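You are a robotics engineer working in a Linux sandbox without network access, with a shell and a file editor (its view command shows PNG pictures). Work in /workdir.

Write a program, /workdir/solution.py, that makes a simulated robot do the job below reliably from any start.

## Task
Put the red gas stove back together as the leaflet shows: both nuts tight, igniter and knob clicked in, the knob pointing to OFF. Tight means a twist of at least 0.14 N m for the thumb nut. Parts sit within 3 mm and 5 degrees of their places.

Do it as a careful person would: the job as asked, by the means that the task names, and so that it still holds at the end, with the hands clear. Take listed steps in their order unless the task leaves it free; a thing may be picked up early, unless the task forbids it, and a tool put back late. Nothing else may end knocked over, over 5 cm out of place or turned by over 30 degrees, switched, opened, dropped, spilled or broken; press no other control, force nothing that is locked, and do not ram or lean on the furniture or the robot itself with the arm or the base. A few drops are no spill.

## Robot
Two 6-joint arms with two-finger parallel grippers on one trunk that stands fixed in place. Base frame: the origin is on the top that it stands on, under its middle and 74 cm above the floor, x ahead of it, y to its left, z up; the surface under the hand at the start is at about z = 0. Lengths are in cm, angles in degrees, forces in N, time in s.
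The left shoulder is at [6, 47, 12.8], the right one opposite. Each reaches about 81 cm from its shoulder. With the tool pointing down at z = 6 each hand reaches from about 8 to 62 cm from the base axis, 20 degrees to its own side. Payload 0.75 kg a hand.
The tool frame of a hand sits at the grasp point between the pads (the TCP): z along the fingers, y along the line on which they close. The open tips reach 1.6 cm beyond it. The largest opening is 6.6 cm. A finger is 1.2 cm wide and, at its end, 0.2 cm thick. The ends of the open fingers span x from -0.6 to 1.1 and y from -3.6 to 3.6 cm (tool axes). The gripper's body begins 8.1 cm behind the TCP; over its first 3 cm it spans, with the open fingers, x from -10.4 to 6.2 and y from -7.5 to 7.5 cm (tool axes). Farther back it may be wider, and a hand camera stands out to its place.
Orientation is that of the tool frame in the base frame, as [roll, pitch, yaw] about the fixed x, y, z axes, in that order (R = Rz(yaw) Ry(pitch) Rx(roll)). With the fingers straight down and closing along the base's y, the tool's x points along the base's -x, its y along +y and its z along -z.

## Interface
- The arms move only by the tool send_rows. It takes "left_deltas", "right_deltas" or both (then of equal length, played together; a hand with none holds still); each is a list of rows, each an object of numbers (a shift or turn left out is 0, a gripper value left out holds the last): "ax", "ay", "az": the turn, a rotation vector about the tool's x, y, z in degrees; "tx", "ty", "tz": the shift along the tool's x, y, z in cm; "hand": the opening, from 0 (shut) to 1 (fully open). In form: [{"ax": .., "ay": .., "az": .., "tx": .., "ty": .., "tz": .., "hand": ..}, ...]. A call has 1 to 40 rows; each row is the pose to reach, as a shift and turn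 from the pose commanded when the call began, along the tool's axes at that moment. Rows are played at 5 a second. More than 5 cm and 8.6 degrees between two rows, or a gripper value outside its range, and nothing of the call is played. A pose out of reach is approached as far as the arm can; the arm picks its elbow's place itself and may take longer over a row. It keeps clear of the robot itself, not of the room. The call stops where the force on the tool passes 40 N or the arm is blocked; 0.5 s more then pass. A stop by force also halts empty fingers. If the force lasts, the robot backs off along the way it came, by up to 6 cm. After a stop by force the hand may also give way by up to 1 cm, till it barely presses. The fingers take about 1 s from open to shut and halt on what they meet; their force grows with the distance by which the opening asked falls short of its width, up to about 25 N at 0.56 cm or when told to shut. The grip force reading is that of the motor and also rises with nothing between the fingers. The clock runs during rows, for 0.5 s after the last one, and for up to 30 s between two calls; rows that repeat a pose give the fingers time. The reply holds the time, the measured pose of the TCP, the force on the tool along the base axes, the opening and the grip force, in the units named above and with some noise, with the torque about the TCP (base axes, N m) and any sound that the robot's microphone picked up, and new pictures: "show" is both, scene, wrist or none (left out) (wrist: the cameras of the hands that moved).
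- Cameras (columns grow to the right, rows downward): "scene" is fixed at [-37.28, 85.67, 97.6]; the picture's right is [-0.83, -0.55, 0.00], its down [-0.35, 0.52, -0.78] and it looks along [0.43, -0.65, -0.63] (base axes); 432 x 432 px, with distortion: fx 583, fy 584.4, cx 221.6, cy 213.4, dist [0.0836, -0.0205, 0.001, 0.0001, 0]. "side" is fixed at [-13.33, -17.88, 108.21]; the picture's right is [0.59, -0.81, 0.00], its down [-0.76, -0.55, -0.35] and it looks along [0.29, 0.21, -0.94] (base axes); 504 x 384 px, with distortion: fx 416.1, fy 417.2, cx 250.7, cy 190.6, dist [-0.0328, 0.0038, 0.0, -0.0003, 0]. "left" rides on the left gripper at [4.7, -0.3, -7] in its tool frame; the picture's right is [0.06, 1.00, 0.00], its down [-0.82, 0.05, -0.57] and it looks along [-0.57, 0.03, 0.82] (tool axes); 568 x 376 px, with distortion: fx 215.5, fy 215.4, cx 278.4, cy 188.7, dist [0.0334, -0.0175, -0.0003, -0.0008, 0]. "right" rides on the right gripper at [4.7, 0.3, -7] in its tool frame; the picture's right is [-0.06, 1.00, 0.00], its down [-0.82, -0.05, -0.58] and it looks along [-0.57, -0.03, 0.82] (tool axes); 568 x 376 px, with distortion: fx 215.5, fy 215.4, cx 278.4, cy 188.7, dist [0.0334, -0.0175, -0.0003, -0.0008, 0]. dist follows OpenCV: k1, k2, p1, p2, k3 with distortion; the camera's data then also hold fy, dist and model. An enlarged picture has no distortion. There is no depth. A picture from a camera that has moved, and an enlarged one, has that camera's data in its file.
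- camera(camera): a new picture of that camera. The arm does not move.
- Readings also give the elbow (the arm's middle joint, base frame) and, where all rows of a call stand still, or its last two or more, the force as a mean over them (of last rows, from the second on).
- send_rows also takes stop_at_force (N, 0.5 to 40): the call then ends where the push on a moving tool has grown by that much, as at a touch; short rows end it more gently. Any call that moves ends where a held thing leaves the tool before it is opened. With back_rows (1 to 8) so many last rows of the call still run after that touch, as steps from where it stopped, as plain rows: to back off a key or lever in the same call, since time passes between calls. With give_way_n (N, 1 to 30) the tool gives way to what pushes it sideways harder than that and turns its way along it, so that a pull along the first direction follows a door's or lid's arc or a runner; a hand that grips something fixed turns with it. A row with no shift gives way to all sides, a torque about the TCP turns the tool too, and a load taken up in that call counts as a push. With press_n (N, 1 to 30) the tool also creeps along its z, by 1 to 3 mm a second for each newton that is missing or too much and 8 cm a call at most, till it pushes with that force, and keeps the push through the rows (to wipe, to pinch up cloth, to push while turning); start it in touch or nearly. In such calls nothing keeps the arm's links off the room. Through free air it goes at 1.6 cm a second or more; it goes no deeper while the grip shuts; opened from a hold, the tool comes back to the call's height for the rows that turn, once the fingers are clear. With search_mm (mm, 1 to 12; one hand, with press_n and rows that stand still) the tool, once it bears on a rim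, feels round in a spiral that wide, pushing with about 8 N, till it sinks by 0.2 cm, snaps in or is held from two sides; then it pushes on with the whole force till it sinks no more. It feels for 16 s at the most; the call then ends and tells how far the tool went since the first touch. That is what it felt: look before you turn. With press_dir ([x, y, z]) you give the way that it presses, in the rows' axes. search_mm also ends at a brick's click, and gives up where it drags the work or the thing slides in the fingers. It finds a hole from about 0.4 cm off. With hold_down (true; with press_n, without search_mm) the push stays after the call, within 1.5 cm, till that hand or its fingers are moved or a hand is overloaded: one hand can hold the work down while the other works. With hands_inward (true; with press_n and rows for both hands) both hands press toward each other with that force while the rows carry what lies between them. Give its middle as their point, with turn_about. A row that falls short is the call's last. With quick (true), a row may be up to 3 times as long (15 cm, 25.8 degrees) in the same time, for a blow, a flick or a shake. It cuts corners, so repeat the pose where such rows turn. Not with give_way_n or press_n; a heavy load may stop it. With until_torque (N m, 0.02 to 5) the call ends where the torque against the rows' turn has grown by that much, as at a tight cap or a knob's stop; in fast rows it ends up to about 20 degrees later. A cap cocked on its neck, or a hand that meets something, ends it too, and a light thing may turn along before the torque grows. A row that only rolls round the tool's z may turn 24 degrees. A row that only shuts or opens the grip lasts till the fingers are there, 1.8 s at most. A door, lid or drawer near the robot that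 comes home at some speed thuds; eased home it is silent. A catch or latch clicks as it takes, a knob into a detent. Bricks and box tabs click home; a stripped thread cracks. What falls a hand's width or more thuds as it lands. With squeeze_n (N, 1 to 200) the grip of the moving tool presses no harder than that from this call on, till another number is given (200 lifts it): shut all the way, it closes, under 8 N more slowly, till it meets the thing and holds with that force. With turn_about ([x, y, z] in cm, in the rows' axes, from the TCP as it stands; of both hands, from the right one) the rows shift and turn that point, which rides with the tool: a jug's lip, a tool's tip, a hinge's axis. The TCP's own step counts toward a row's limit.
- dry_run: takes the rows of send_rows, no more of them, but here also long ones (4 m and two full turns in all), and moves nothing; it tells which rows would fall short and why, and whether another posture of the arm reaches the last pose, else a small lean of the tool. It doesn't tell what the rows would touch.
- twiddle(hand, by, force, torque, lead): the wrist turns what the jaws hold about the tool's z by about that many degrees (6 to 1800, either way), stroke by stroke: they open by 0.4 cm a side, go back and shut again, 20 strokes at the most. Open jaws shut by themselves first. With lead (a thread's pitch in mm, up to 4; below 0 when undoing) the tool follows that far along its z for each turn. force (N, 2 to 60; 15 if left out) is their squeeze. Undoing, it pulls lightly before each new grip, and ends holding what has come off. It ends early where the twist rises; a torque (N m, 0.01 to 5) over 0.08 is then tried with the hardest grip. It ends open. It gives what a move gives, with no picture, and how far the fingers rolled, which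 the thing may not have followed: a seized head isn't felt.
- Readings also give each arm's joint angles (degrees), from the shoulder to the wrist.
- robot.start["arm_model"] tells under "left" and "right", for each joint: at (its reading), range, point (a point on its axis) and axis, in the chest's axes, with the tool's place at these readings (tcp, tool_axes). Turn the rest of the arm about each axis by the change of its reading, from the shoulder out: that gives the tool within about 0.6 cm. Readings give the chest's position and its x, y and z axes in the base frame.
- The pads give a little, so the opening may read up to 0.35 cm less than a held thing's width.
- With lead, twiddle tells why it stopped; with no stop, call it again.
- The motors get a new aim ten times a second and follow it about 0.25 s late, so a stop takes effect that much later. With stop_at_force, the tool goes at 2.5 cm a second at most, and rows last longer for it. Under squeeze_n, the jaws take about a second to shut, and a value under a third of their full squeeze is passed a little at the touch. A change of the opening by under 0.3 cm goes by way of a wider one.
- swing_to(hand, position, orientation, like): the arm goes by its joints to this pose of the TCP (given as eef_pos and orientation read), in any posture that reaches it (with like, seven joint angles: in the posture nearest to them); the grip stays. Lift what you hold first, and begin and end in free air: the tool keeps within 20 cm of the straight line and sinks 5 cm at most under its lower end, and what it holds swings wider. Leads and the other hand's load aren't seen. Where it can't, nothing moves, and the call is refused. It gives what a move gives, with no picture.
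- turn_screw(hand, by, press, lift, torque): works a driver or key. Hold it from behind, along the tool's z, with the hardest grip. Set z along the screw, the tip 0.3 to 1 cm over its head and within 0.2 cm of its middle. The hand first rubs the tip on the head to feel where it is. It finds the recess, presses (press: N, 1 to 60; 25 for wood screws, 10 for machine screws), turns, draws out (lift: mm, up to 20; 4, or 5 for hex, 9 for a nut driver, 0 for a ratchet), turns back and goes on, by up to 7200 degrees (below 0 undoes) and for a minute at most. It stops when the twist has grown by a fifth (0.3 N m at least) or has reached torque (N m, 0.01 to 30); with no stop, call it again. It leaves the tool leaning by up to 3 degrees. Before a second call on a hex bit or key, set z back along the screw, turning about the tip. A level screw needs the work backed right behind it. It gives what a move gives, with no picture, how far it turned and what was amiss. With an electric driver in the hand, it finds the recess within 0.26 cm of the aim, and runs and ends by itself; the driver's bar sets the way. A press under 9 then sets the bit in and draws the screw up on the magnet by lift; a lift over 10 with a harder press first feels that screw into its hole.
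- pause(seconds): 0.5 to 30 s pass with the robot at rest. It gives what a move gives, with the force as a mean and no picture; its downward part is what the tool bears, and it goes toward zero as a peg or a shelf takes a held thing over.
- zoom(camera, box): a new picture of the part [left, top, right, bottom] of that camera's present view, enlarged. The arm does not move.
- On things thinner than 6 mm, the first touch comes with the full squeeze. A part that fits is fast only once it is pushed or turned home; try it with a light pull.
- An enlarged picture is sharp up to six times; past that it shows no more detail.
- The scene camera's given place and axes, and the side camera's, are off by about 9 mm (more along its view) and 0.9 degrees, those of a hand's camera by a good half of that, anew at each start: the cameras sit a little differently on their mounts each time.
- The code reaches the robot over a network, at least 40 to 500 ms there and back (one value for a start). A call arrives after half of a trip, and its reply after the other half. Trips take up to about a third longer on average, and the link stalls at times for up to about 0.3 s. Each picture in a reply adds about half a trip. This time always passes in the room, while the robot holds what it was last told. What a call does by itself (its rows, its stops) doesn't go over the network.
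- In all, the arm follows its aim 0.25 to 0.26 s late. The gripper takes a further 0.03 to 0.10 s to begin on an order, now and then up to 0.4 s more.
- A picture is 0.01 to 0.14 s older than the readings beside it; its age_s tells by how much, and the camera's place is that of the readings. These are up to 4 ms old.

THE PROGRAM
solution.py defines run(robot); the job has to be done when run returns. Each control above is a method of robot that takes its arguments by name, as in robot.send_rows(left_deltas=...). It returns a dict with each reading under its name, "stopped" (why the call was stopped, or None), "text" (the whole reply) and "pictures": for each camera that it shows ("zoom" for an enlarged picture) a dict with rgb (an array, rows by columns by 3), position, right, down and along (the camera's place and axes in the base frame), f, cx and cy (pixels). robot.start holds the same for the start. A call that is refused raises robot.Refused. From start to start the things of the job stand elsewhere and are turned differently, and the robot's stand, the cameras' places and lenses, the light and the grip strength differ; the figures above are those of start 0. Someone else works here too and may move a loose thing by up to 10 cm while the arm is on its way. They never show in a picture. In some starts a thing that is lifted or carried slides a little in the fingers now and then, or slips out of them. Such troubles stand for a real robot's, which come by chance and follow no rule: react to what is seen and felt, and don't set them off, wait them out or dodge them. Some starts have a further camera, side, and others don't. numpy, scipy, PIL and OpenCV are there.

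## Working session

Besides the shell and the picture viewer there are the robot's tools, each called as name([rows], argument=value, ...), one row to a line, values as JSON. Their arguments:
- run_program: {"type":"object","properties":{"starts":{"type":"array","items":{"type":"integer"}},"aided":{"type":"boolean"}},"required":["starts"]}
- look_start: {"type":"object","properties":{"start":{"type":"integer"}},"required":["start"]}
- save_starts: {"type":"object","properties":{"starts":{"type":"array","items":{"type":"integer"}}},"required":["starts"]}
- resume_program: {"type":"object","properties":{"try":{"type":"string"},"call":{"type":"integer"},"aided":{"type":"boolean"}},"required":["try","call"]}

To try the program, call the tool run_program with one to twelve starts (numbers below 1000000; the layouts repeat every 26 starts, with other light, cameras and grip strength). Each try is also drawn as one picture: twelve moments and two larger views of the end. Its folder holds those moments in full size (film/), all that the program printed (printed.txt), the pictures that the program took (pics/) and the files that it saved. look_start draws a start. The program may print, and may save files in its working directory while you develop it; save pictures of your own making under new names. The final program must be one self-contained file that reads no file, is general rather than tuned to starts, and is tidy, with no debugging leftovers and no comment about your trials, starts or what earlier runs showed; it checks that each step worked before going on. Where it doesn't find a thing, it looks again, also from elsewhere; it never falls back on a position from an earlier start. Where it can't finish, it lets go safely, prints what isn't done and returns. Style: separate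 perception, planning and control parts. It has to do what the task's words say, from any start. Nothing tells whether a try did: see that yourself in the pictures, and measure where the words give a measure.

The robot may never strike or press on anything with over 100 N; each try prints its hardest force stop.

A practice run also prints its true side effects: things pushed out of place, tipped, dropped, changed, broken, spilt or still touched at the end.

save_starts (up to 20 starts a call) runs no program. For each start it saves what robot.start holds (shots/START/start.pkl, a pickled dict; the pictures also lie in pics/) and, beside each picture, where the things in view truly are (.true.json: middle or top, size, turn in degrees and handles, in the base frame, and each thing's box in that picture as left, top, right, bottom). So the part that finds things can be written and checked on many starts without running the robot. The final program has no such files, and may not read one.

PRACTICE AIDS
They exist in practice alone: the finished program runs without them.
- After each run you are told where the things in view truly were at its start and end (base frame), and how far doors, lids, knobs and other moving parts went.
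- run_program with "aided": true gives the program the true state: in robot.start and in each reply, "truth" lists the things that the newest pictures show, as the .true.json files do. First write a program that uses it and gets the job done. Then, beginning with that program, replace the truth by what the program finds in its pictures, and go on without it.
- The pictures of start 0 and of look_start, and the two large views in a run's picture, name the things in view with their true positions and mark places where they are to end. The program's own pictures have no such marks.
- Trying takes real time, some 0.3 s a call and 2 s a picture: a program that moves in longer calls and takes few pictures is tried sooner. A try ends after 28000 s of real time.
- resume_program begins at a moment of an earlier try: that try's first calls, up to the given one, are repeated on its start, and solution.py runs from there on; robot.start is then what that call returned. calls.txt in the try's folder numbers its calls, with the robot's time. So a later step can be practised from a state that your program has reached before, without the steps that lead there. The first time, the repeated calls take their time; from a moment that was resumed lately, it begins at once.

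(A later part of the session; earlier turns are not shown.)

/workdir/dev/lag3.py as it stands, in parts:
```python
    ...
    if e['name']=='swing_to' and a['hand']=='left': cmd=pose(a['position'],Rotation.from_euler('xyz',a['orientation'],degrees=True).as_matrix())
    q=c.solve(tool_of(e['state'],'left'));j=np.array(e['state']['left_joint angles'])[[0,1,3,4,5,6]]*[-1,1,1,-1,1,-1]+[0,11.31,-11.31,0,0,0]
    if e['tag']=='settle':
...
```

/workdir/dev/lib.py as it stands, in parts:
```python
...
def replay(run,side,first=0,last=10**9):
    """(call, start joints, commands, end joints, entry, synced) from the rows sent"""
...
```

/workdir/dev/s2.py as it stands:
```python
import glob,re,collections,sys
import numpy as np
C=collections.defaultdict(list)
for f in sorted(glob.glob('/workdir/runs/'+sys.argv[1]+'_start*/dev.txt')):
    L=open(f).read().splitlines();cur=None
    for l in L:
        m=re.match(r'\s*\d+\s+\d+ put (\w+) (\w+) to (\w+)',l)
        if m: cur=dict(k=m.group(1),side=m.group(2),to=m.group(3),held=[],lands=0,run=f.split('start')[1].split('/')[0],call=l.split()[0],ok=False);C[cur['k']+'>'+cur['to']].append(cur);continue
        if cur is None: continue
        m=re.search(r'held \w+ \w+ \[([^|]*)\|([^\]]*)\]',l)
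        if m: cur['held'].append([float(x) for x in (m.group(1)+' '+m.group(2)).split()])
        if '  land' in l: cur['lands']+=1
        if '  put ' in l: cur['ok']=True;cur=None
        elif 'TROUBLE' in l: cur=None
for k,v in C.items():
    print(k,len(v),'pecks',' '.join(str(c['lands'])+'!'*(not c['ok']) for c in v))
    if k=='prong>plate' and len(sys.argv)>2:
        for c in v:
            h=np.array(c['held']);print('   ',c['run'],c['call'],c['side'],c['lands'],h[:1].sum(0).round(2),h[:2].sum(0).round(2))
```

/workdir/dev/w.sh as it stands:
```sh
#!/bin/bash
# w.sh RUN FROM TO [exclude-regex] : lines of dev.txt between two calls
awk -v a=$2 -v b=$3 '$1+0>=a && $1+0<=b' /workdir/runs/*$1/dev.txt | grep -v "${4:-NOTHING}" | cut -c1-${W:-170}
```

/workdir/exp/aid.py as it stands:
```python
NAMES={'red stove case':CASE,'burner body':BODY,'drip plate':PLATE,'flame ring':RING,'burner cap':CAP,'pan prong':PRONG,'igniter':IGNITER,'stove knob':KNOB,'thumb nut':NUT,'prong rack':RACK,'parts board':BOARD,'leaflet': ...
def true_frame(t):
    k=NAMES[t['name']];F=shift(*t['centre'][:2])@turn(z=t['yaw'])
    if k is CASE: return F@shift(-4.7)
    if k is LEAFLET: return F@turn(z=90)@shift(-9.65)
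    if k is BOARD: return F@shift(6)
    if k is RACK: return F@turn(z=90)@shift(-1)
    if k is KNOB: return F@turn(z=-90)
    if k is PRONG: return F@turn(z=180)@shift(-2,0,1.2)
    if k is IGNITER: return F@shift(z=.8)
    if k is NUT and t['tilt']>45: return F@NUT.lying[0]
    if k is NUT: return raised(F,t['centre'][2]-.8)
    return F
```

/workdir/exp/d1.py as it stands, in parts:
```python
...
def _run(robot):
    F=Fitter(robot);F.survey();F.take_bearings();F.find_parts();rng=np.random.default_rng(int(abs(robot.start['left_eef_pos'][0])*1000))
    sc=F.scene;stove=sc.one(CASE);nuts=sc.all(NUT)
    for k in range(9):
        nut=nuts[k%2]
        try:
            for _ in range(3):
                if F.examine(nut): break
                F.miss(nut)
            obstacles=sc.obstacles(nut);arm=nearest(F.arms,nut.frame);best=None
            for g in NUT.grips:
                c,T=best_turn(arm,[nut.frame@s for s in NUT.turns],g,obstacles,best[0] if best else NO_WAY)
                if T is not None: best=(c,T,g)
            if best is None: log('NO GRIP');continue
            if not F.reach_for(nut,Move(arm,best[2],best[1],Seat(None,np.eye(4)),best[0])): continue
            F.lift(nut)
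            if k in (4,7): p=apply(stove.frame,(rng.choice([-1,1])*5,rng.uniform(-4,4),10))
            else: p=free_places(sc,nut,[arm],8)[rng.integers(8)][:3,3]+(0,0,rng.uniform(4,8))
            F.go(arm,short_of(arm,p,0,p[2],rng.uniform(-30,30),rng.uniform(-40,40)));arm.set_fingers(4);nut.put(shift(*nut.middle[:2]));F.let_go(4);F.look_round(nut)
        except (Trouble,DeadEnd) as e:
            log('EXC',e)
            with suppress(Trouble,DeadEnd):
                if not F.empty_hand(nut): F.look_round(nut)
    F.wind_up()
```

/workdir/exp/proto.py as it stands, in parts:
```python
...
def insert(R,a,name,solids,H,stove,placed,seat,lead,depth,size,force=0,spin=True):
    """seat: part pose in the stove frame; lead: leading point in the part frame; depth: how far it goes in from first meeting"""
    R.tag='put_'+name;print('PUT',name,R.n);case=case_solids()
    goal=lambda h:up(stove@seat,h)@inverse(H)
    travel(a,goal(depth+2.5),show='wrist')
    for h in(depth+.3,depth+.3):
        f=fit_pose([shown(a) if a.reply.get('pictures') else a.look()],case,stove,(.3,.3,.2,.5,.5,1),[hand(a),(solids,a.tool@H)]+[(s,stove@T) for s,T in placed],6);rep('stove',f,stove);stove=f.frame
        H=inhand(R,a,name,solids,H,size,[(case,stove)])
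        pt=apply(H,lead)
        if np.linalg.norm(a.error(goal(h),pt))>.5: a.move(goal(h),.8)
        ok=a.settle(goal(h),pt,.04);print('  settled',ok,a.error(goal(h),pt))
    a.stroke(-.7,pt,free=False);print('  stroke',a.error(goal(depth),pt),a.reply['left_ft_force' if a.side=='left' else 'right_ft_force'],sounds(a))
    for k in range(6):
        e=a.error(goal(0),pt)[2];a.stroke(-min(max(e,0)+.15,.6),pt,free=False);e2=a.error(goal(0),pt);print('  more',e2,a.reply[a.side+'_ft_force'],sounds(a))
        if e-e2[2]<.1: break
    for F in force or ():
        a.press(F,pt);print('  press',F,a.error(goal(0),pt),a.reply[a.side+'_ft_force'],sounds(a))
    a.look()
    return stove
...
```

```bash
cd /workdir && grep -n "TROUBLE\|!!" runs/024_start221/dev.txt | cut -c1-190 | head -20; python3 dev/s2.py 024
```

```text
41:  42   156   !! right None heard: snap w 1.1 at [33.   6.4  6.7]
113: 123   398 TROUBLE Trouble the nut has come off its stud 0.06
130: 145   450 TROUBLE Trouble the nut has come off its stud 0.04
183: 221   635 TROUBLE Trouble the left arm refuses: row 2 steps farther than a row can; nothing moved 0.08 0.06 0.11 0.03 0.00 0.04 -0.01 0.07 0.02 0.06 0.08 0.09 0.05 0.02 0.00 0.08 0.03 0
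249: 301   860   !! left stopped in row 5 (left hand): the force on the tool passed its limit at 40 N (the readings are from after the stop); the commanded pose is now the measured one stops
250: 301   860 TROUBLE Bump the left hand has met something 
495: 639  1630 TROUBLE Trouble the pan prong does not go into its place 
623: 779  1947   !! right None right hand out of reach, approached as far as the arm can: row 1 (row 1: the arm is stretched; short by 0.7 cm and 1.0 degrees) | stops so far: 1, the hardest 
764: 928  2339   !! right None heard: snap | stops so far: 1, the hardest at 40 N w 1.07 at [26.3 -4.1  9.8]
igniter>stove 8 pecks 1 1 1 1 1 1 1 1
body>stove 8 pecks 1 1 1 1 1 1 1 2
nut>stove 16 pecks 1 1 1 1 1 1 1 1 1 1 1 1 1 1 1 0!
plate>stove 9 pecks 8! 6 1 1 1 1 1 1 1
plate>table 1 pecks 1
ring>body 15 pecks 2 1 1 1 1 1 1 1 1 1 1 1 1 1 1
nut>table 6 pecks 1 1 1 1 1 1
cap>ring 6 pecks 1 1 1 1 1 1
prong>plate 39 pecks 1 1 1 1 1 1 1 1 1 1 1 2 1 1 1 1 2 1 2 1 1 1 1 1 1 1 1 1 1 1 1 8! 1 1 3 1 1 1 1
knob>stove 6 pecks 1 1 2 2 1 1
prong>rack 1 pecks 6
```

```bash
cd /workdir/dev && python3 - <<'EOF'
from lib import *
for n,q,cmds,new,e,sync in replay('024_start208','left',328,352):
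    r=e['r'];print(n,'cmd',cmds[-1].round(1),'read',new.round(1),'tcp',np.round(r['left_eef_pos'],1),'F',r['left_ft_force'])
EOF
W=120 ./w.sh 024_start208 322 345 "  fit.*plate \|held"
```

```text
328 cmd [-71.3  59.1  29.4  -3.4  95.7  -9.2] read [-71.2  60.4  27.3  -4.   97.   -9.5] tcp [22.4 -5.4  9.2] F [-4.7, 7.9, 6.9]
329 cmd [-71.1  58.4  26.5  -3.8  97.1  -9.5] read [-71.3  62.   23.8  -4.2  98.6 -10. ] tcp [22.4 -5.9  9.4] F [3.6, -17.3, 6.3]
330 cmd [-72.1  51.4  39.6  -1.1  89.4  -9.8] read [-72.1  53.8  39.4  -1.5  89.6  -9.9] tcp [22.  -4.2  9.3] F [-2.7, 8.4, -5.9]
331 cmd [-71.9  53.5  35.7  -1.5  93.   -9.1] read [-71.7  56.1  34.7  -1.9  93.5  -9.3] tcp [22.2 -4.4  9.5] F [-1.0, 2.3, -3.6]
332 cmd [-71.7  53.9  34.8  -2.   93.7  -9.2] read [-71.7  56.1  34.1  -2.3  94.4  -9.3] tcp [22.1 -4.3  9.8] F [-4.0, 10.8, -4.5]
333 cmd [-71.7  53.9  34.3  -2.   94.3  -9.2] read [-71.8  56.1  33.4  -2.1  94.9  -9.3] tcp [22.2 -4.4 10.2] F [-3.9, 9.6, -4.2]
334 cmd [-71.9  53.4  35.7  -1.5  93.   -9.1] read [-71.9  56.   35.3  -1.8  93.2  -9.1] tcp [22.1 -4.3  9.3] F [1.8, -8.1, -0.4]
335 cmd [-71.9  53.4  35.8  -1.5  93.1  -9.1] read [-71.9  56.   35.7  -1.6  93.3  -9. ] tcp [22.1 -4.1  9.2] F [2.5, -8.6, -1.8]
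336 cmd [-71.9  53.7  35.9  -1.6  92.8  -8.9] read [-71.8  55.9  35.6  -1.7  93.1  -9. ] tcp [22.2 -4.2  9.3] F [-3.1, 9.3, -6.0]
337 cmd [-71.8  53.6  35.8  -1.8  92.9  -8.9] read [-71.9  55.9  34.2  -1.9  94.   -9. ] tcp [22.2 -4.4 10. ] F [-4.3, 14.8, -4.4]
338 cmd [-71.9  53.6  34.3  -1.8  94.2  -8.9] read [-71.8  56.   32.6  -2.   95.1  -9. ] tcp [22.2 -4.6 10.6] F [-0.4, 1.1, -1.5]
339 cmd [-71.8  53.8  32.8  -1.8  95.5  -8.9] read [-71.8  55.9  32.   -2.   95.9  -9. ] tcp [22.2 -4.5 11.1] F [-4.2, 12.0, -6.2]
340 cmd [-71.8  53.6  32.2  -1.9  96.1  -9. ] read [-71.8  56.   30.3  -2.1  97.1  -9. ] tcp [22.2 -4.6 11.9] F [-4.3, 15.6, -7.6]
341 cmd [-71.8  57.1  30.5  -1.9  96.5  -9. ] read [-71.8  59.6  28.9  -2.   97.5  -8.9] tcp [22.3 -4.8  9.2] F [-4.9, 13.0, -4.6]
342 cmd [-71.8  57.2  30.5  -1.8  95.5  -8.8] read [-71.7  59.5  28.5  -2.1  96.9  -8.8] tcp [22.4 -5.1  9.5] F [-5.9, 16.9, -5.3]
343 cmd [-71.7  57.1  30.1  -1.9  94.9  -8.8] read [-71.7  59.3  28.7  -2.5  96.2  -8.9] tcp [22.4 -5.3  9.6] F [-4.9, 14.1, -4.0]
344 cmd [-71.7  58.5  29.9  -2.3  95.5  -8.8] read [-71.6  60.   28.1  -2.9  96.6  -8.7] tcp [22.3 -5.3  9.2] F [-4.8, 13.2, 0.5]
345 cmd [-71.6  57.7  27.4  -2.7  96.8  -8.7] read [-71.7  61.5  25.2  -3.3  98.   -9.1] tcp [22.3 -5.7  9.2] F [5.1, -19.4, 4.4]
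346 cmd [-72.1  53.1  36.1  -1.6  92.8  -9.3] read [-72.1  56.3  34.8  -1.8  93.6  -9.4] tcp [21.9 -4.4  9.3] F [-1.0, 3.7, -4.3]
347 cmd [-72.   54.4  33.8  -1.8  95.   -9. ] read [-71.6  57.7  31.5  -2.2  96.1  -9. ] tcp [22.3 -4.5  9.6] F [3.9, -10.9, 1.1]
348 cmd [-72.1  54.3  33.8  -1.8  95.   -9.1] read [-71.9  57.6  32.1  -1.9  96.1  -9. ] tcp [22.1 -4.3  9.4] F [0.7, -3.8, -2.7]
349 cmd [-71.9  55.1  32.5  -2.2  96.1  -9. ] read [-71.8  57.6  31.3  -2.3  96.8  -9. ] tcp [22.  -4.4  9.9] F [-1.0, 3.1, -3.2]
350 cmd [-72.1  54.3  33.9  -1.9  94.9  -9.1] read [-72.   57.3  32.8  -2.1  95.5  -9. ] tcp [21.9 -4.4  9.4] F [-2.9, 9.5, -6.2]
351 cmd [-72.1  54.7  33.3  -1.9  95.5  -9. ] read [-71.9  57.4  32.1  -1.9  96.3  -8.9] tcp [22.  -4.3  9.7] F [-3.4, 10.0, -5.8]
352 cmd [-72.   54.8  32.6  -2.1  96.   -8.9] read [-71.9  57.4  31.1  -2.3  96.9  -8.9] tcp [22.  -4.4 10.2] F [-2.9, 7.0, -4.1]
 325   826   land [0.44 -0.64 0.33]
 327   830   sink [0.34 -1.25 0.63][-4.1, 7.1, -0.4]
 328   832   press 5 z 6.53 
 330   835   fit 83 stove  0.65/422 [0.08 -0.07 0.00|0.2 -0.1 -0.1] z 0.09
 335   847   settle [0.11 -0.05 -0.38]
 341   857   land [0.25 -0.66 0.42]
 343   861   sink [0.32 -1.27 0.97][-4.9, 14.1, -4.0]
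 344   863   press 5 z 6.61 
```

```bash
cd /workdir/dev && python3 - <<'EOF'
from lib import *
for n,q,cmds,new,e,sync in replay('024_start208','left',333,341):
    r=e['r'];print(n,sync,'rows',cmds[:,1].round(1),cmds[:,2].round(1),cmds[:,4].round(1),'read',new[[1,2,4]].round(1),r['left_joint angles'],r['time_s'])
print([l for l in e['r']['text'].splitlines() if not l.startswith(('left','right','chest'))])
EOF
grep -n "calibrate" ../runs/024_start208/dev.txt | cut -c1-150
```

```text
333 True rows [53.9 53.9 53.9 53.9] [34.3 34.3 34.3 34.3] [94.4 94.4 94.4 94.3] read [56.1 33.4 94.9] [71.8, 44.9, 0.0, 44.6, 2.2, 94.9, 9.3] 844.3
334 True rows [52.  52.  52.  53.4] [36.7 36.7 36.7 35.7] [92.9 92.9 92.9 93. ] read [56.  35.3 93.2] [71.9, 44.9, 0.0, 46.4, 1.8, 93.3, 9.0] 845.8
335 True rows [51.9 51.9 51.9 53.4] [36.7 36.7 36.7 35.8] [93.1 93.1 93.1 93.1] read [56.  35.7 93.3] [71.9, 44.7, 0.0, 47.1, 1.6, 93.2, 9.0] 847.2
336 True rows [53.7 53.7 53.7 53.7] [35.9 35.9 35.9 35.9] [92.9 92.9 92.9 92.8] read [55.9 35.6 93.1] [71.9, 44.7, 0.0, 46.9, 1.7, 93.1, 8.9] 848.7
337 True rows [53.6 53.6 53.6 53.6] [35.8 35.8 35.8 35.8] [93.  93.  93.  92.9] read [55.9 34.2 94. ] [71.8, 44.7, 0.0, 45.4, 1.9, 94.0, 8.9] 850.2
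338 True rows [53.6 53.6 53.6 53.6] [34.3 34.3 34.3 34.3] [94.2 94.2 94.2 94.2] read [56.  32.6 95.1] [71.8, 44.7, 0.0, 44.1, 2.0, 94.9, 8.9] 851.7
339 True rows [53.8 53.8 53.8 53.8] [32.8 32.8 32.8 32.8] [95.5 95.5 95.5 95.5] read [55.9 32.  95.9] [71.8, 44.7, 0.0, 43.2, 2.0, 96.0, 8.9] 853.1
340 True rows [53.6 53.6 53.6 53.6] [32.2 32.2 32.2 32.2] [96.1 96.1 96.1 96.1] read [56.  30.3 97.1] [71.8, 44.7, 0.0, 41.6, 2.0, 97.1, 8.9] 854.6
341 True rows [55.3 56.1 56.9 57.6 58.2 58.6 58.6 57.1] [30.5 30.5 30.5 30.5 30.5 30.5 30.5 30.5] [96.5 96.5 96.5 96.5 96.5 96.5 96.5 96.5] read [59.6 28.9 97.5] [71.8, 48.4, 0.0, 40.0, 2.0, 97.6, 8.9] 856.9
['time_s: 856.9']
7:  15    53   calibrate left off [-0.  -0.   0.1  1.8 -0.9  4.4] [27.47 -0.38 -0.02|0.0 0.0 177.4]
12:  20    76   calibrate right off [-0.  -0.2 -0.  -1.2 -2.8  0.2] [27.97 -1.01 0.01|-0.0 0.0 176.0]
```

```bash
cd /workdir && ls && wc -l src/*.py && cat mk.sh && cat src/00_head.py src/10_solids.py
```

```text
__pycache__
dev
exp
mk.sh
pics
runs
shots
solution.py
src
src_ctx6
src_ctx7
src_ctx8
src_ctx9
start0
view
   144 src/00_head.py
   204 src/10_solids.py
   310 src/20_models.py
   173 src/30_edges.py
   169 src/35_find.py
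    67 src/40_calibration.py
   185 src/45_sight.py
    46 src/50_chain.py
   298 src/60_plans.py
   242 src/70_arm.py
   435 src/80_skills.py
    50 src/90_job.py
  2323 total
#!/bin/bash
cat /workdir/src/*.py /workdir/exp/harness.py "$@" > /workdir/solution.py; python3 -m py_compile /workdir/solution.py
"""Reassembles the red gas stove with two arms, in the order of its leaflet.

Lengths are in cm, angles in degrees, poses are 4 x 4 matrices in the base frame.
"""
import itertools
from contextlib import suppress
from dataclasses import dataclass, field, replace
from functools import lru_cache
from operator import itemgetter

import cv2
import numpy as np
from scipy.ndimage import center_of_mass
from scipy.optimize import least_squares
from scipy.spatial import ConvexHull
from scipy.spatial.transform import Rotation


class Trouble(Exception):
    """A step did not go as it should."""


class Bump(Trouble):
    """A motion ended because the hand met something."""


class DeadEnd(Exception):
    """The job cannot go on."""


# ======================================================================================
# Geometry
# ======================================================================================

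UP = np.array([0.0, 0.0, 1.0])


def unit(v):
    v = np.asarray(v, float)
    return v / np.maximum(np.linalg.norm(v, axis=-1, keepdims=True), 1e-12)


def wrap(angle, period=360.0):
    return (angle + period / 2) % period - period / 2


def rotation(vector):
    return cv2.Rodrigues(np.radians(np.asarray(vector, float)))[0]


def rotation_vector(matrix):
    return np.degrees(Rotation.from_matrix(matrix[:3, :3]).as_rotvec())


def pose(position=(0, 0, 0), axes=np.eye(3)):
    result = np.eye(4)
    result[:3, :3], result[:3, 3] = axes, position
    return result


def shift(x=0.0, y=0.0, z=0.0):
    return pose((x, y, z))


def turn(x=0.0, y=0.0, z=0.0):
    return pose(axes=rotation((x, y, z)))


def raised(frame, height):
    return shift(z=height) @ frame


def swung(frame, point, vector):
    """The frame turned about a point by a rotation vector."""
    return pose(point, rotation(vector)) @ pose(-point) @ frame


def hand_pose(position, azimuth=0.0, lean=0.0):
    """The tool pointing down, its camera looking along azimuth; a lean points the fingers that way too."""
    return pose(position) @ turn(z=azimuth) @ turn(y=180 - lean)


def inverse(frame):
    return pose(-frame[:3, :3].T @ frame[:3, 3], frame[:3, :3].T)


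def apply(frame, points):
    return np.asarray(points, float) @ frame[:3, :3].T + frame[:3, 3]


def from_vector(vector):
    return pose(vector[:3], rotation(vector[3:]))


def to_vector(frame):
    return np.r_[frame[:3, 3], rotation_vector(frame)]


def heading(vector):
    return np.degrees(np.arctan2(vector[1], vector[0]))


def yaw_of(frame):
    return heading(frame[:3, 0])


def tilt_of(frame):
    return np.degrees(np.arccos(np.clip(frame[2, 2], -1, 1)))


def distance(a, b):
    return float(np.linalg.norm(np.asarray(a, float) - b))


def level_distance(a, b):
    return float(np.hypot(a[0] - b[0], a[1] - b[1]))


def crossing(origins, directions):
    """The point nearest to all these lines."""
    across = [np.eye(3) - np.outer(direction, direction) for direction in directions]
    return np.linalg.lstsq(sum(across), sum(part @ origin for part, origin in zip(across, origins)), rcond=None)[0]


def blend(a, b, share):
    """The pose that share of the way from a to b."""
    return pose(a[:3, 3] + share * (b[:3, 3] - a[:3, 3]),
                a[:3, :3] @ rotation(share * rotation_vector(inverse(a) @ b)))


def levelled(frame):
    """The frame stood upright."""
    return swung(frame, frame[:3, 3], unit(np.cross(frame[:3, 2], UP)) * tilt_of(frame))


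def slid(start, end):
    """The frame start, brought as near to end as shifts and turns about the vertical take it."""
    return pose(end[:3, 3], rotation(UP * rotation_vector(end[:3, :3] @ start[:3, :3].T)) @ start[:3, :3])


def angle_between(a, b):
    return float(np.linalg.norm(rotation_vector(inverse(a) @ b)))


# ======================================================================================
# Solids: shapes that can be hit by rays and that know their outline
# ======================================================================================

PAINTS = {
    'table': (110, 145, 165), 'red': (190, 45, 30), 'steel': (190, 186, 172),
    'cast': (130, 126, 115), 'floor': (88, 75, 58), 'black': (44, 41, 36),
    'brass': (190, 150, 25), 'wood': (180, 132, 62), 'white': (222, 220, 214),
    'copper': (200, 105, 30), 'finger': (32, 29, 25), 'unknown': (128, 128, 128),
}
PAINT_NAMES = list(PAINTS)
PAINT_COLOURS = np.array(list(PAINTS.values()), float)
BRASS = PAINT_NAMES.index('brass')
DARK = [PAINT_NAMES.index(name) for name in ('black', 'finger')]


class Block:
    """A convex solid given by its corners; bevel is the radius of its edges, bore that of a hole down its middle."""

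    def __init__(self, corners, paint, bevel=0.0, traced=True, bore=0.0):
        self.corners, self.bore = np.asarray(corners, float), bore
        self.paint, self.bevel, self.traced = PAINT_NAMES.index(paint), bevel, traced
        hull = ConvexHull(self.corners)
        normals = hull.equations[:, :3]
        self.planes = np.unique(hull.equations.round(6), axis=0)
        edges = {}
        for i, neighbours in enumerate(hull.neighbors):
            for j in neighbours:
                if j > i and normals[i] @ normals[j] < 0.9999:
                    ends = tuple(sorted(set(hull.simplices[i]) & set(hull.simplices[j])))
                    edges[ends] = (normals[i], normals[j])
        self.edges = [(*self.corners[list(ends)], *edges[ends]) for ends in sorted(edges)]
        self.centre = self.corners.mean(0)
        self.radius = np.linalg.norm(self.corners - self.centre, axis=1).max()

    def moved(self, frame):
        return Block(apply(frame, self.corners), PAINT_NAMES[self.paint], self.bevel, self.traced, self.bore)

    def gap(self, points):
        """How far points are outside; below zero within."""
        outside = (points @ self.planes[:, :3].T + self.planes[:, 3]).max(1)
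        return np.maximum(outside, self.bore - self.off_middle(points)) if self.bore else outside

    def off_middle(self, points):
        return np.linalg.norm((points - self.centre)[:, :2], axis=1)

    def skin(self, step):
        return np.concatenate([np.linspace(a, b, int(distance(a, b) / step) + 2) for a, b, _, _ in self.edges])

    def hit(self, eye, rays):
        normals = self.planes[:, :3]
        slope = rays @ normals.T
        reach = -(normals @ eye + self.planes[:, 3]) / np.where(np.abs(slope) < 1e-12, 1e-12, slope)
        enter = np.where(slope <= -1e-12, reach, -np.inf)
        leave = np.where(slope > -1e-12, reach, np.inf).min(1)
        depth = enter.max(1)
        found = (depth < leave) & (depth > 0)
        if self.bore:
            found[found] = self.off_middle(eye + depth[found, None] * rays[found]) > self.bore
        return np.where(found, depth, np.inf), normals[enter.argmax(1)]

    def outline(self, eye, step):
        """Yields (points on the sharp edge, tangents, points as they appear) for each edge."""
        for a, b, first, second in self.edges:
            facing = int(first @ (eye - a) > 0) + int(second @ (eye - a) > 0)
            if facing == 0:
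                continue
            count = max(1, int(distance(a, b) / step + 0.37))
            points = a + np.outer((np.arange(count) + 0.5) / count, b - a)
            tangents = np.tile(unit(b - a), (count, 1))
            seen = points
            if self.bevel and facing == 1:
                outward = unit(np.cross(b - a, a - eye))
                outward *= np.sign(outward @ (first + second))
                seen = points + self.bevel * (outward - (first + second) / (1 + first @ second))
            yield points, tangents, seen


class Lathe:
    """A solid of revolution about an upright axis; its (radius, z) profile runs anticlockwise."""

    bevel = 0.0

    def __init__(self, profile, paint, at=(0, 0), traced=True):
        self.profile = np.asarray(profile, float)
        self.paint, self.traced = PAINT_NAMES.index(paint), traced
        self.axis = np.array([at[0], at[1], 0.0])
        low, high = self.profile[:, 1].min(), self.profile[:, 1].max()
        self.centre = self.axis + UP * (low + high) / 2
        self.radius = np.hypot(self.profile[:, 0].max(), (high - low) / 2)

    def moved(self, frame):
        """This solid under a frame that stands upright."""
        x, y, z = apply(frame, self.axis)
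        return Lathe(self.profile + (0, z), PAINT_NAMES[self.paint], (x, y), self.traced)

    def gap(self, points):
        flat = np.c_[np.linalg.norm((points - self.axis)[:, :2], axis=1), points[:, 2]]
        offset, run = flat[:, None] - self.profile[:-1], np.diff(self.profile, axis=0)
        share = np.clip((offset * run).sum(2) / (run * run).sum(1), 0, 1)
        nearest = np.linalg.norm(offset - share[..., None] * run, axis=2).min(1)
        level = offset[..., 1] / np.where(run[:, 1] == 0, 1e-9, run[:, 1])
        walls_outside = ((level >= 0) & (level < 1) & (level * run[:, 0] > offset[..., 0])).sum(1)
        return np.where(walls_outside % 2, -nearest, nearest)

    def skin(self, step):
        return np.concatenate([points for points, _, _ in self.outline(self.axis + 100 * UP, step)])

    def hit(self, eye, rays):
        eye = eye - self.axis
        best, normals = np.full(len(rays), np.inf), np.zeros((len(rays), 3))
        climb = np.where(np.abs(rays[:, 2]) < 1e-9, 1e-9, rays[:, 2])
        for (r0, z0), (r1, z1) in zip(self.profile, self.profile[1:]):
            if abs(z1 - z0) < 1e-6:
                roots = [(z0 - eye[2]) / climb]
            else:
                taper = (r1 - r0) / (z1 - z0)
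                level = r0 + taper * (eye[2] - z0)
                a = (rays[:, :2] ** 2).sum(1) - (taper * climb) ** 2
                a = np.where(np.abs(a) < 1e-12, 1e-12, a)
                b = rays[:, :2] @ eye[:2] - taper * level * climb
                square = b * b - a * (eye[:2] @ eye[:2] - level ** 2)
                root = np.sqrt(np.abs(square))
                roots = [np.where(square > 0, (-b + sign * root) / a, -1.0) for sign in (-1, 1)]
            outward, upward = unit((z1 - z0, r0 - r1))
            for depth in roots:
                points = eye + depth[:, None] * rays
                radius = np.hypot(points[:, 0], points[:, 1])
                found = ((depth > 0) & (depth < best)
                         & (radius > min(r0, r1) - 1e-5) & (radius < max(r0, r1) + 1e-5)
                         & (points[:, 2] > min(z0, z1) - 1e-5) & (points[:, 2] < max(z0, z1) + 1e-5))
                best[found] = depth[found]
                normals[found, :2] = outward * unit(points[found, :2])
                normals[found, 2] = upward
        return best, normals

    def outline(self, eye, step):
        eye = eye - self.axis
        closed = np.array_equal(self.profile[0], self.profile[-1])
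        for radius, z in self.profile[int(closed):]:
            if radius > 0:
                count = max(12, int(2 * np.pi * radius / step))
                angle = np.arange(count) * 2 * np.pi / count
                cos, sin = np.cos(angle), np.sin(angle)
                points = self.axis + np.c_[radius * cos, radius * sin, np.full(count, z)]
                yield points, np.c_[-sin, cos, np.zeros(count)], points
        for (r0, z0), (r1, z1) in zip(self.profile, self.profile[1:]):
            if z1 - z0 < 0.05:
                continue
            cos = (r0 + (r1 - r0) / (z1 - z0) * (eye[2] - z0)) / max(np.hypot(*eye[:2]), 1e-6)
            if abs(cos) >= 1:
                continue
            count = max(1, int((z1 - z0) / step + 0.37))
            for sign in (-1, 1):
                angle = np.arctan2(eye[1], eye[0]) + sign * np.arccos(cos)
                radial = np.array([np.cos(angle), np.sin(angle), 0.0])
                a, b = (r0 + 0.002) * radial + z0 * UP, (r1 + 0.002) * radial + z1 * UP
                points = self.axis + a + np.outer((np.arange(count) + 0.5) / count, b - a)
                yield points, np.tile(unit(b - a), (count, 1)), points


def box(x, y, z, paint, frame=np.eye(4), **options):
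    return Block(apply(frame, list(itertools.product(x, y, z))), paint, **options)


def slab(outline, y, paint, **options):
    """A convex (x, z) outline drawn out along y."""
    return Block([(x, side, z) for x, z in outline for side in y], paint, **options)


def rod(radius, z, paint, **options):
    return Lathe([(0, z[0]), (radius, z[0]), (radius, z[1]), (0, z[1])], paint, **options)


def cast_rays(bodies, eye, rays):
    """Depth, paint, normal and body number of what each unit ray meets first, else of the table."""
    with np.errstate(divide='ignore'):
        depth = np.where(rays[:, 2] < 0, (eye[2] + 1.0) / -rays[:, 2], np.inf)
    paint, owner = np.zeros(len(rays), int), np.full(len(rays), -1)
    normal = np.tile(UP, (len(rays), 1))
    for number, (solids, frame) in enumerate(bodies):
        origin, local = apply(inverse(frame), eye), rays @ frame[:3, :3]
        for solid in solids:
            offset = solid.centre - origin
            near = np.flatnonzero(offset @ offset - (local @ offset) ** 2 <= solid.radius ** 2 + 1e-6)
            if len(near):
                reach, facing = solid.hit(origin, local[near])
                first = reach < depth[near]
                near = near[first]
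                depth[near], paint[near], owner[near] = reach[first], solid.paint, number
                normal[near] = facing[first] @ frame[:3, :3].T
    return depth, paint, normal, owner


def least_gap(points, bodies, enough):
    """The smallest gap between the points and the bodies or the table; wider than enough counts as enough."""
    least = min(enough, points[:, 2].min())
    for solids, frame in bodies:
        local = apply(inverse(frame), points)
        for solid in solids:
            near = local[((local - solid.centre) ** 2).sum(1) < (solid.radius + max(least, 0)) ** 2]
            if len(near):
                least = min(least, solid.gap(near).min())
    return least
```

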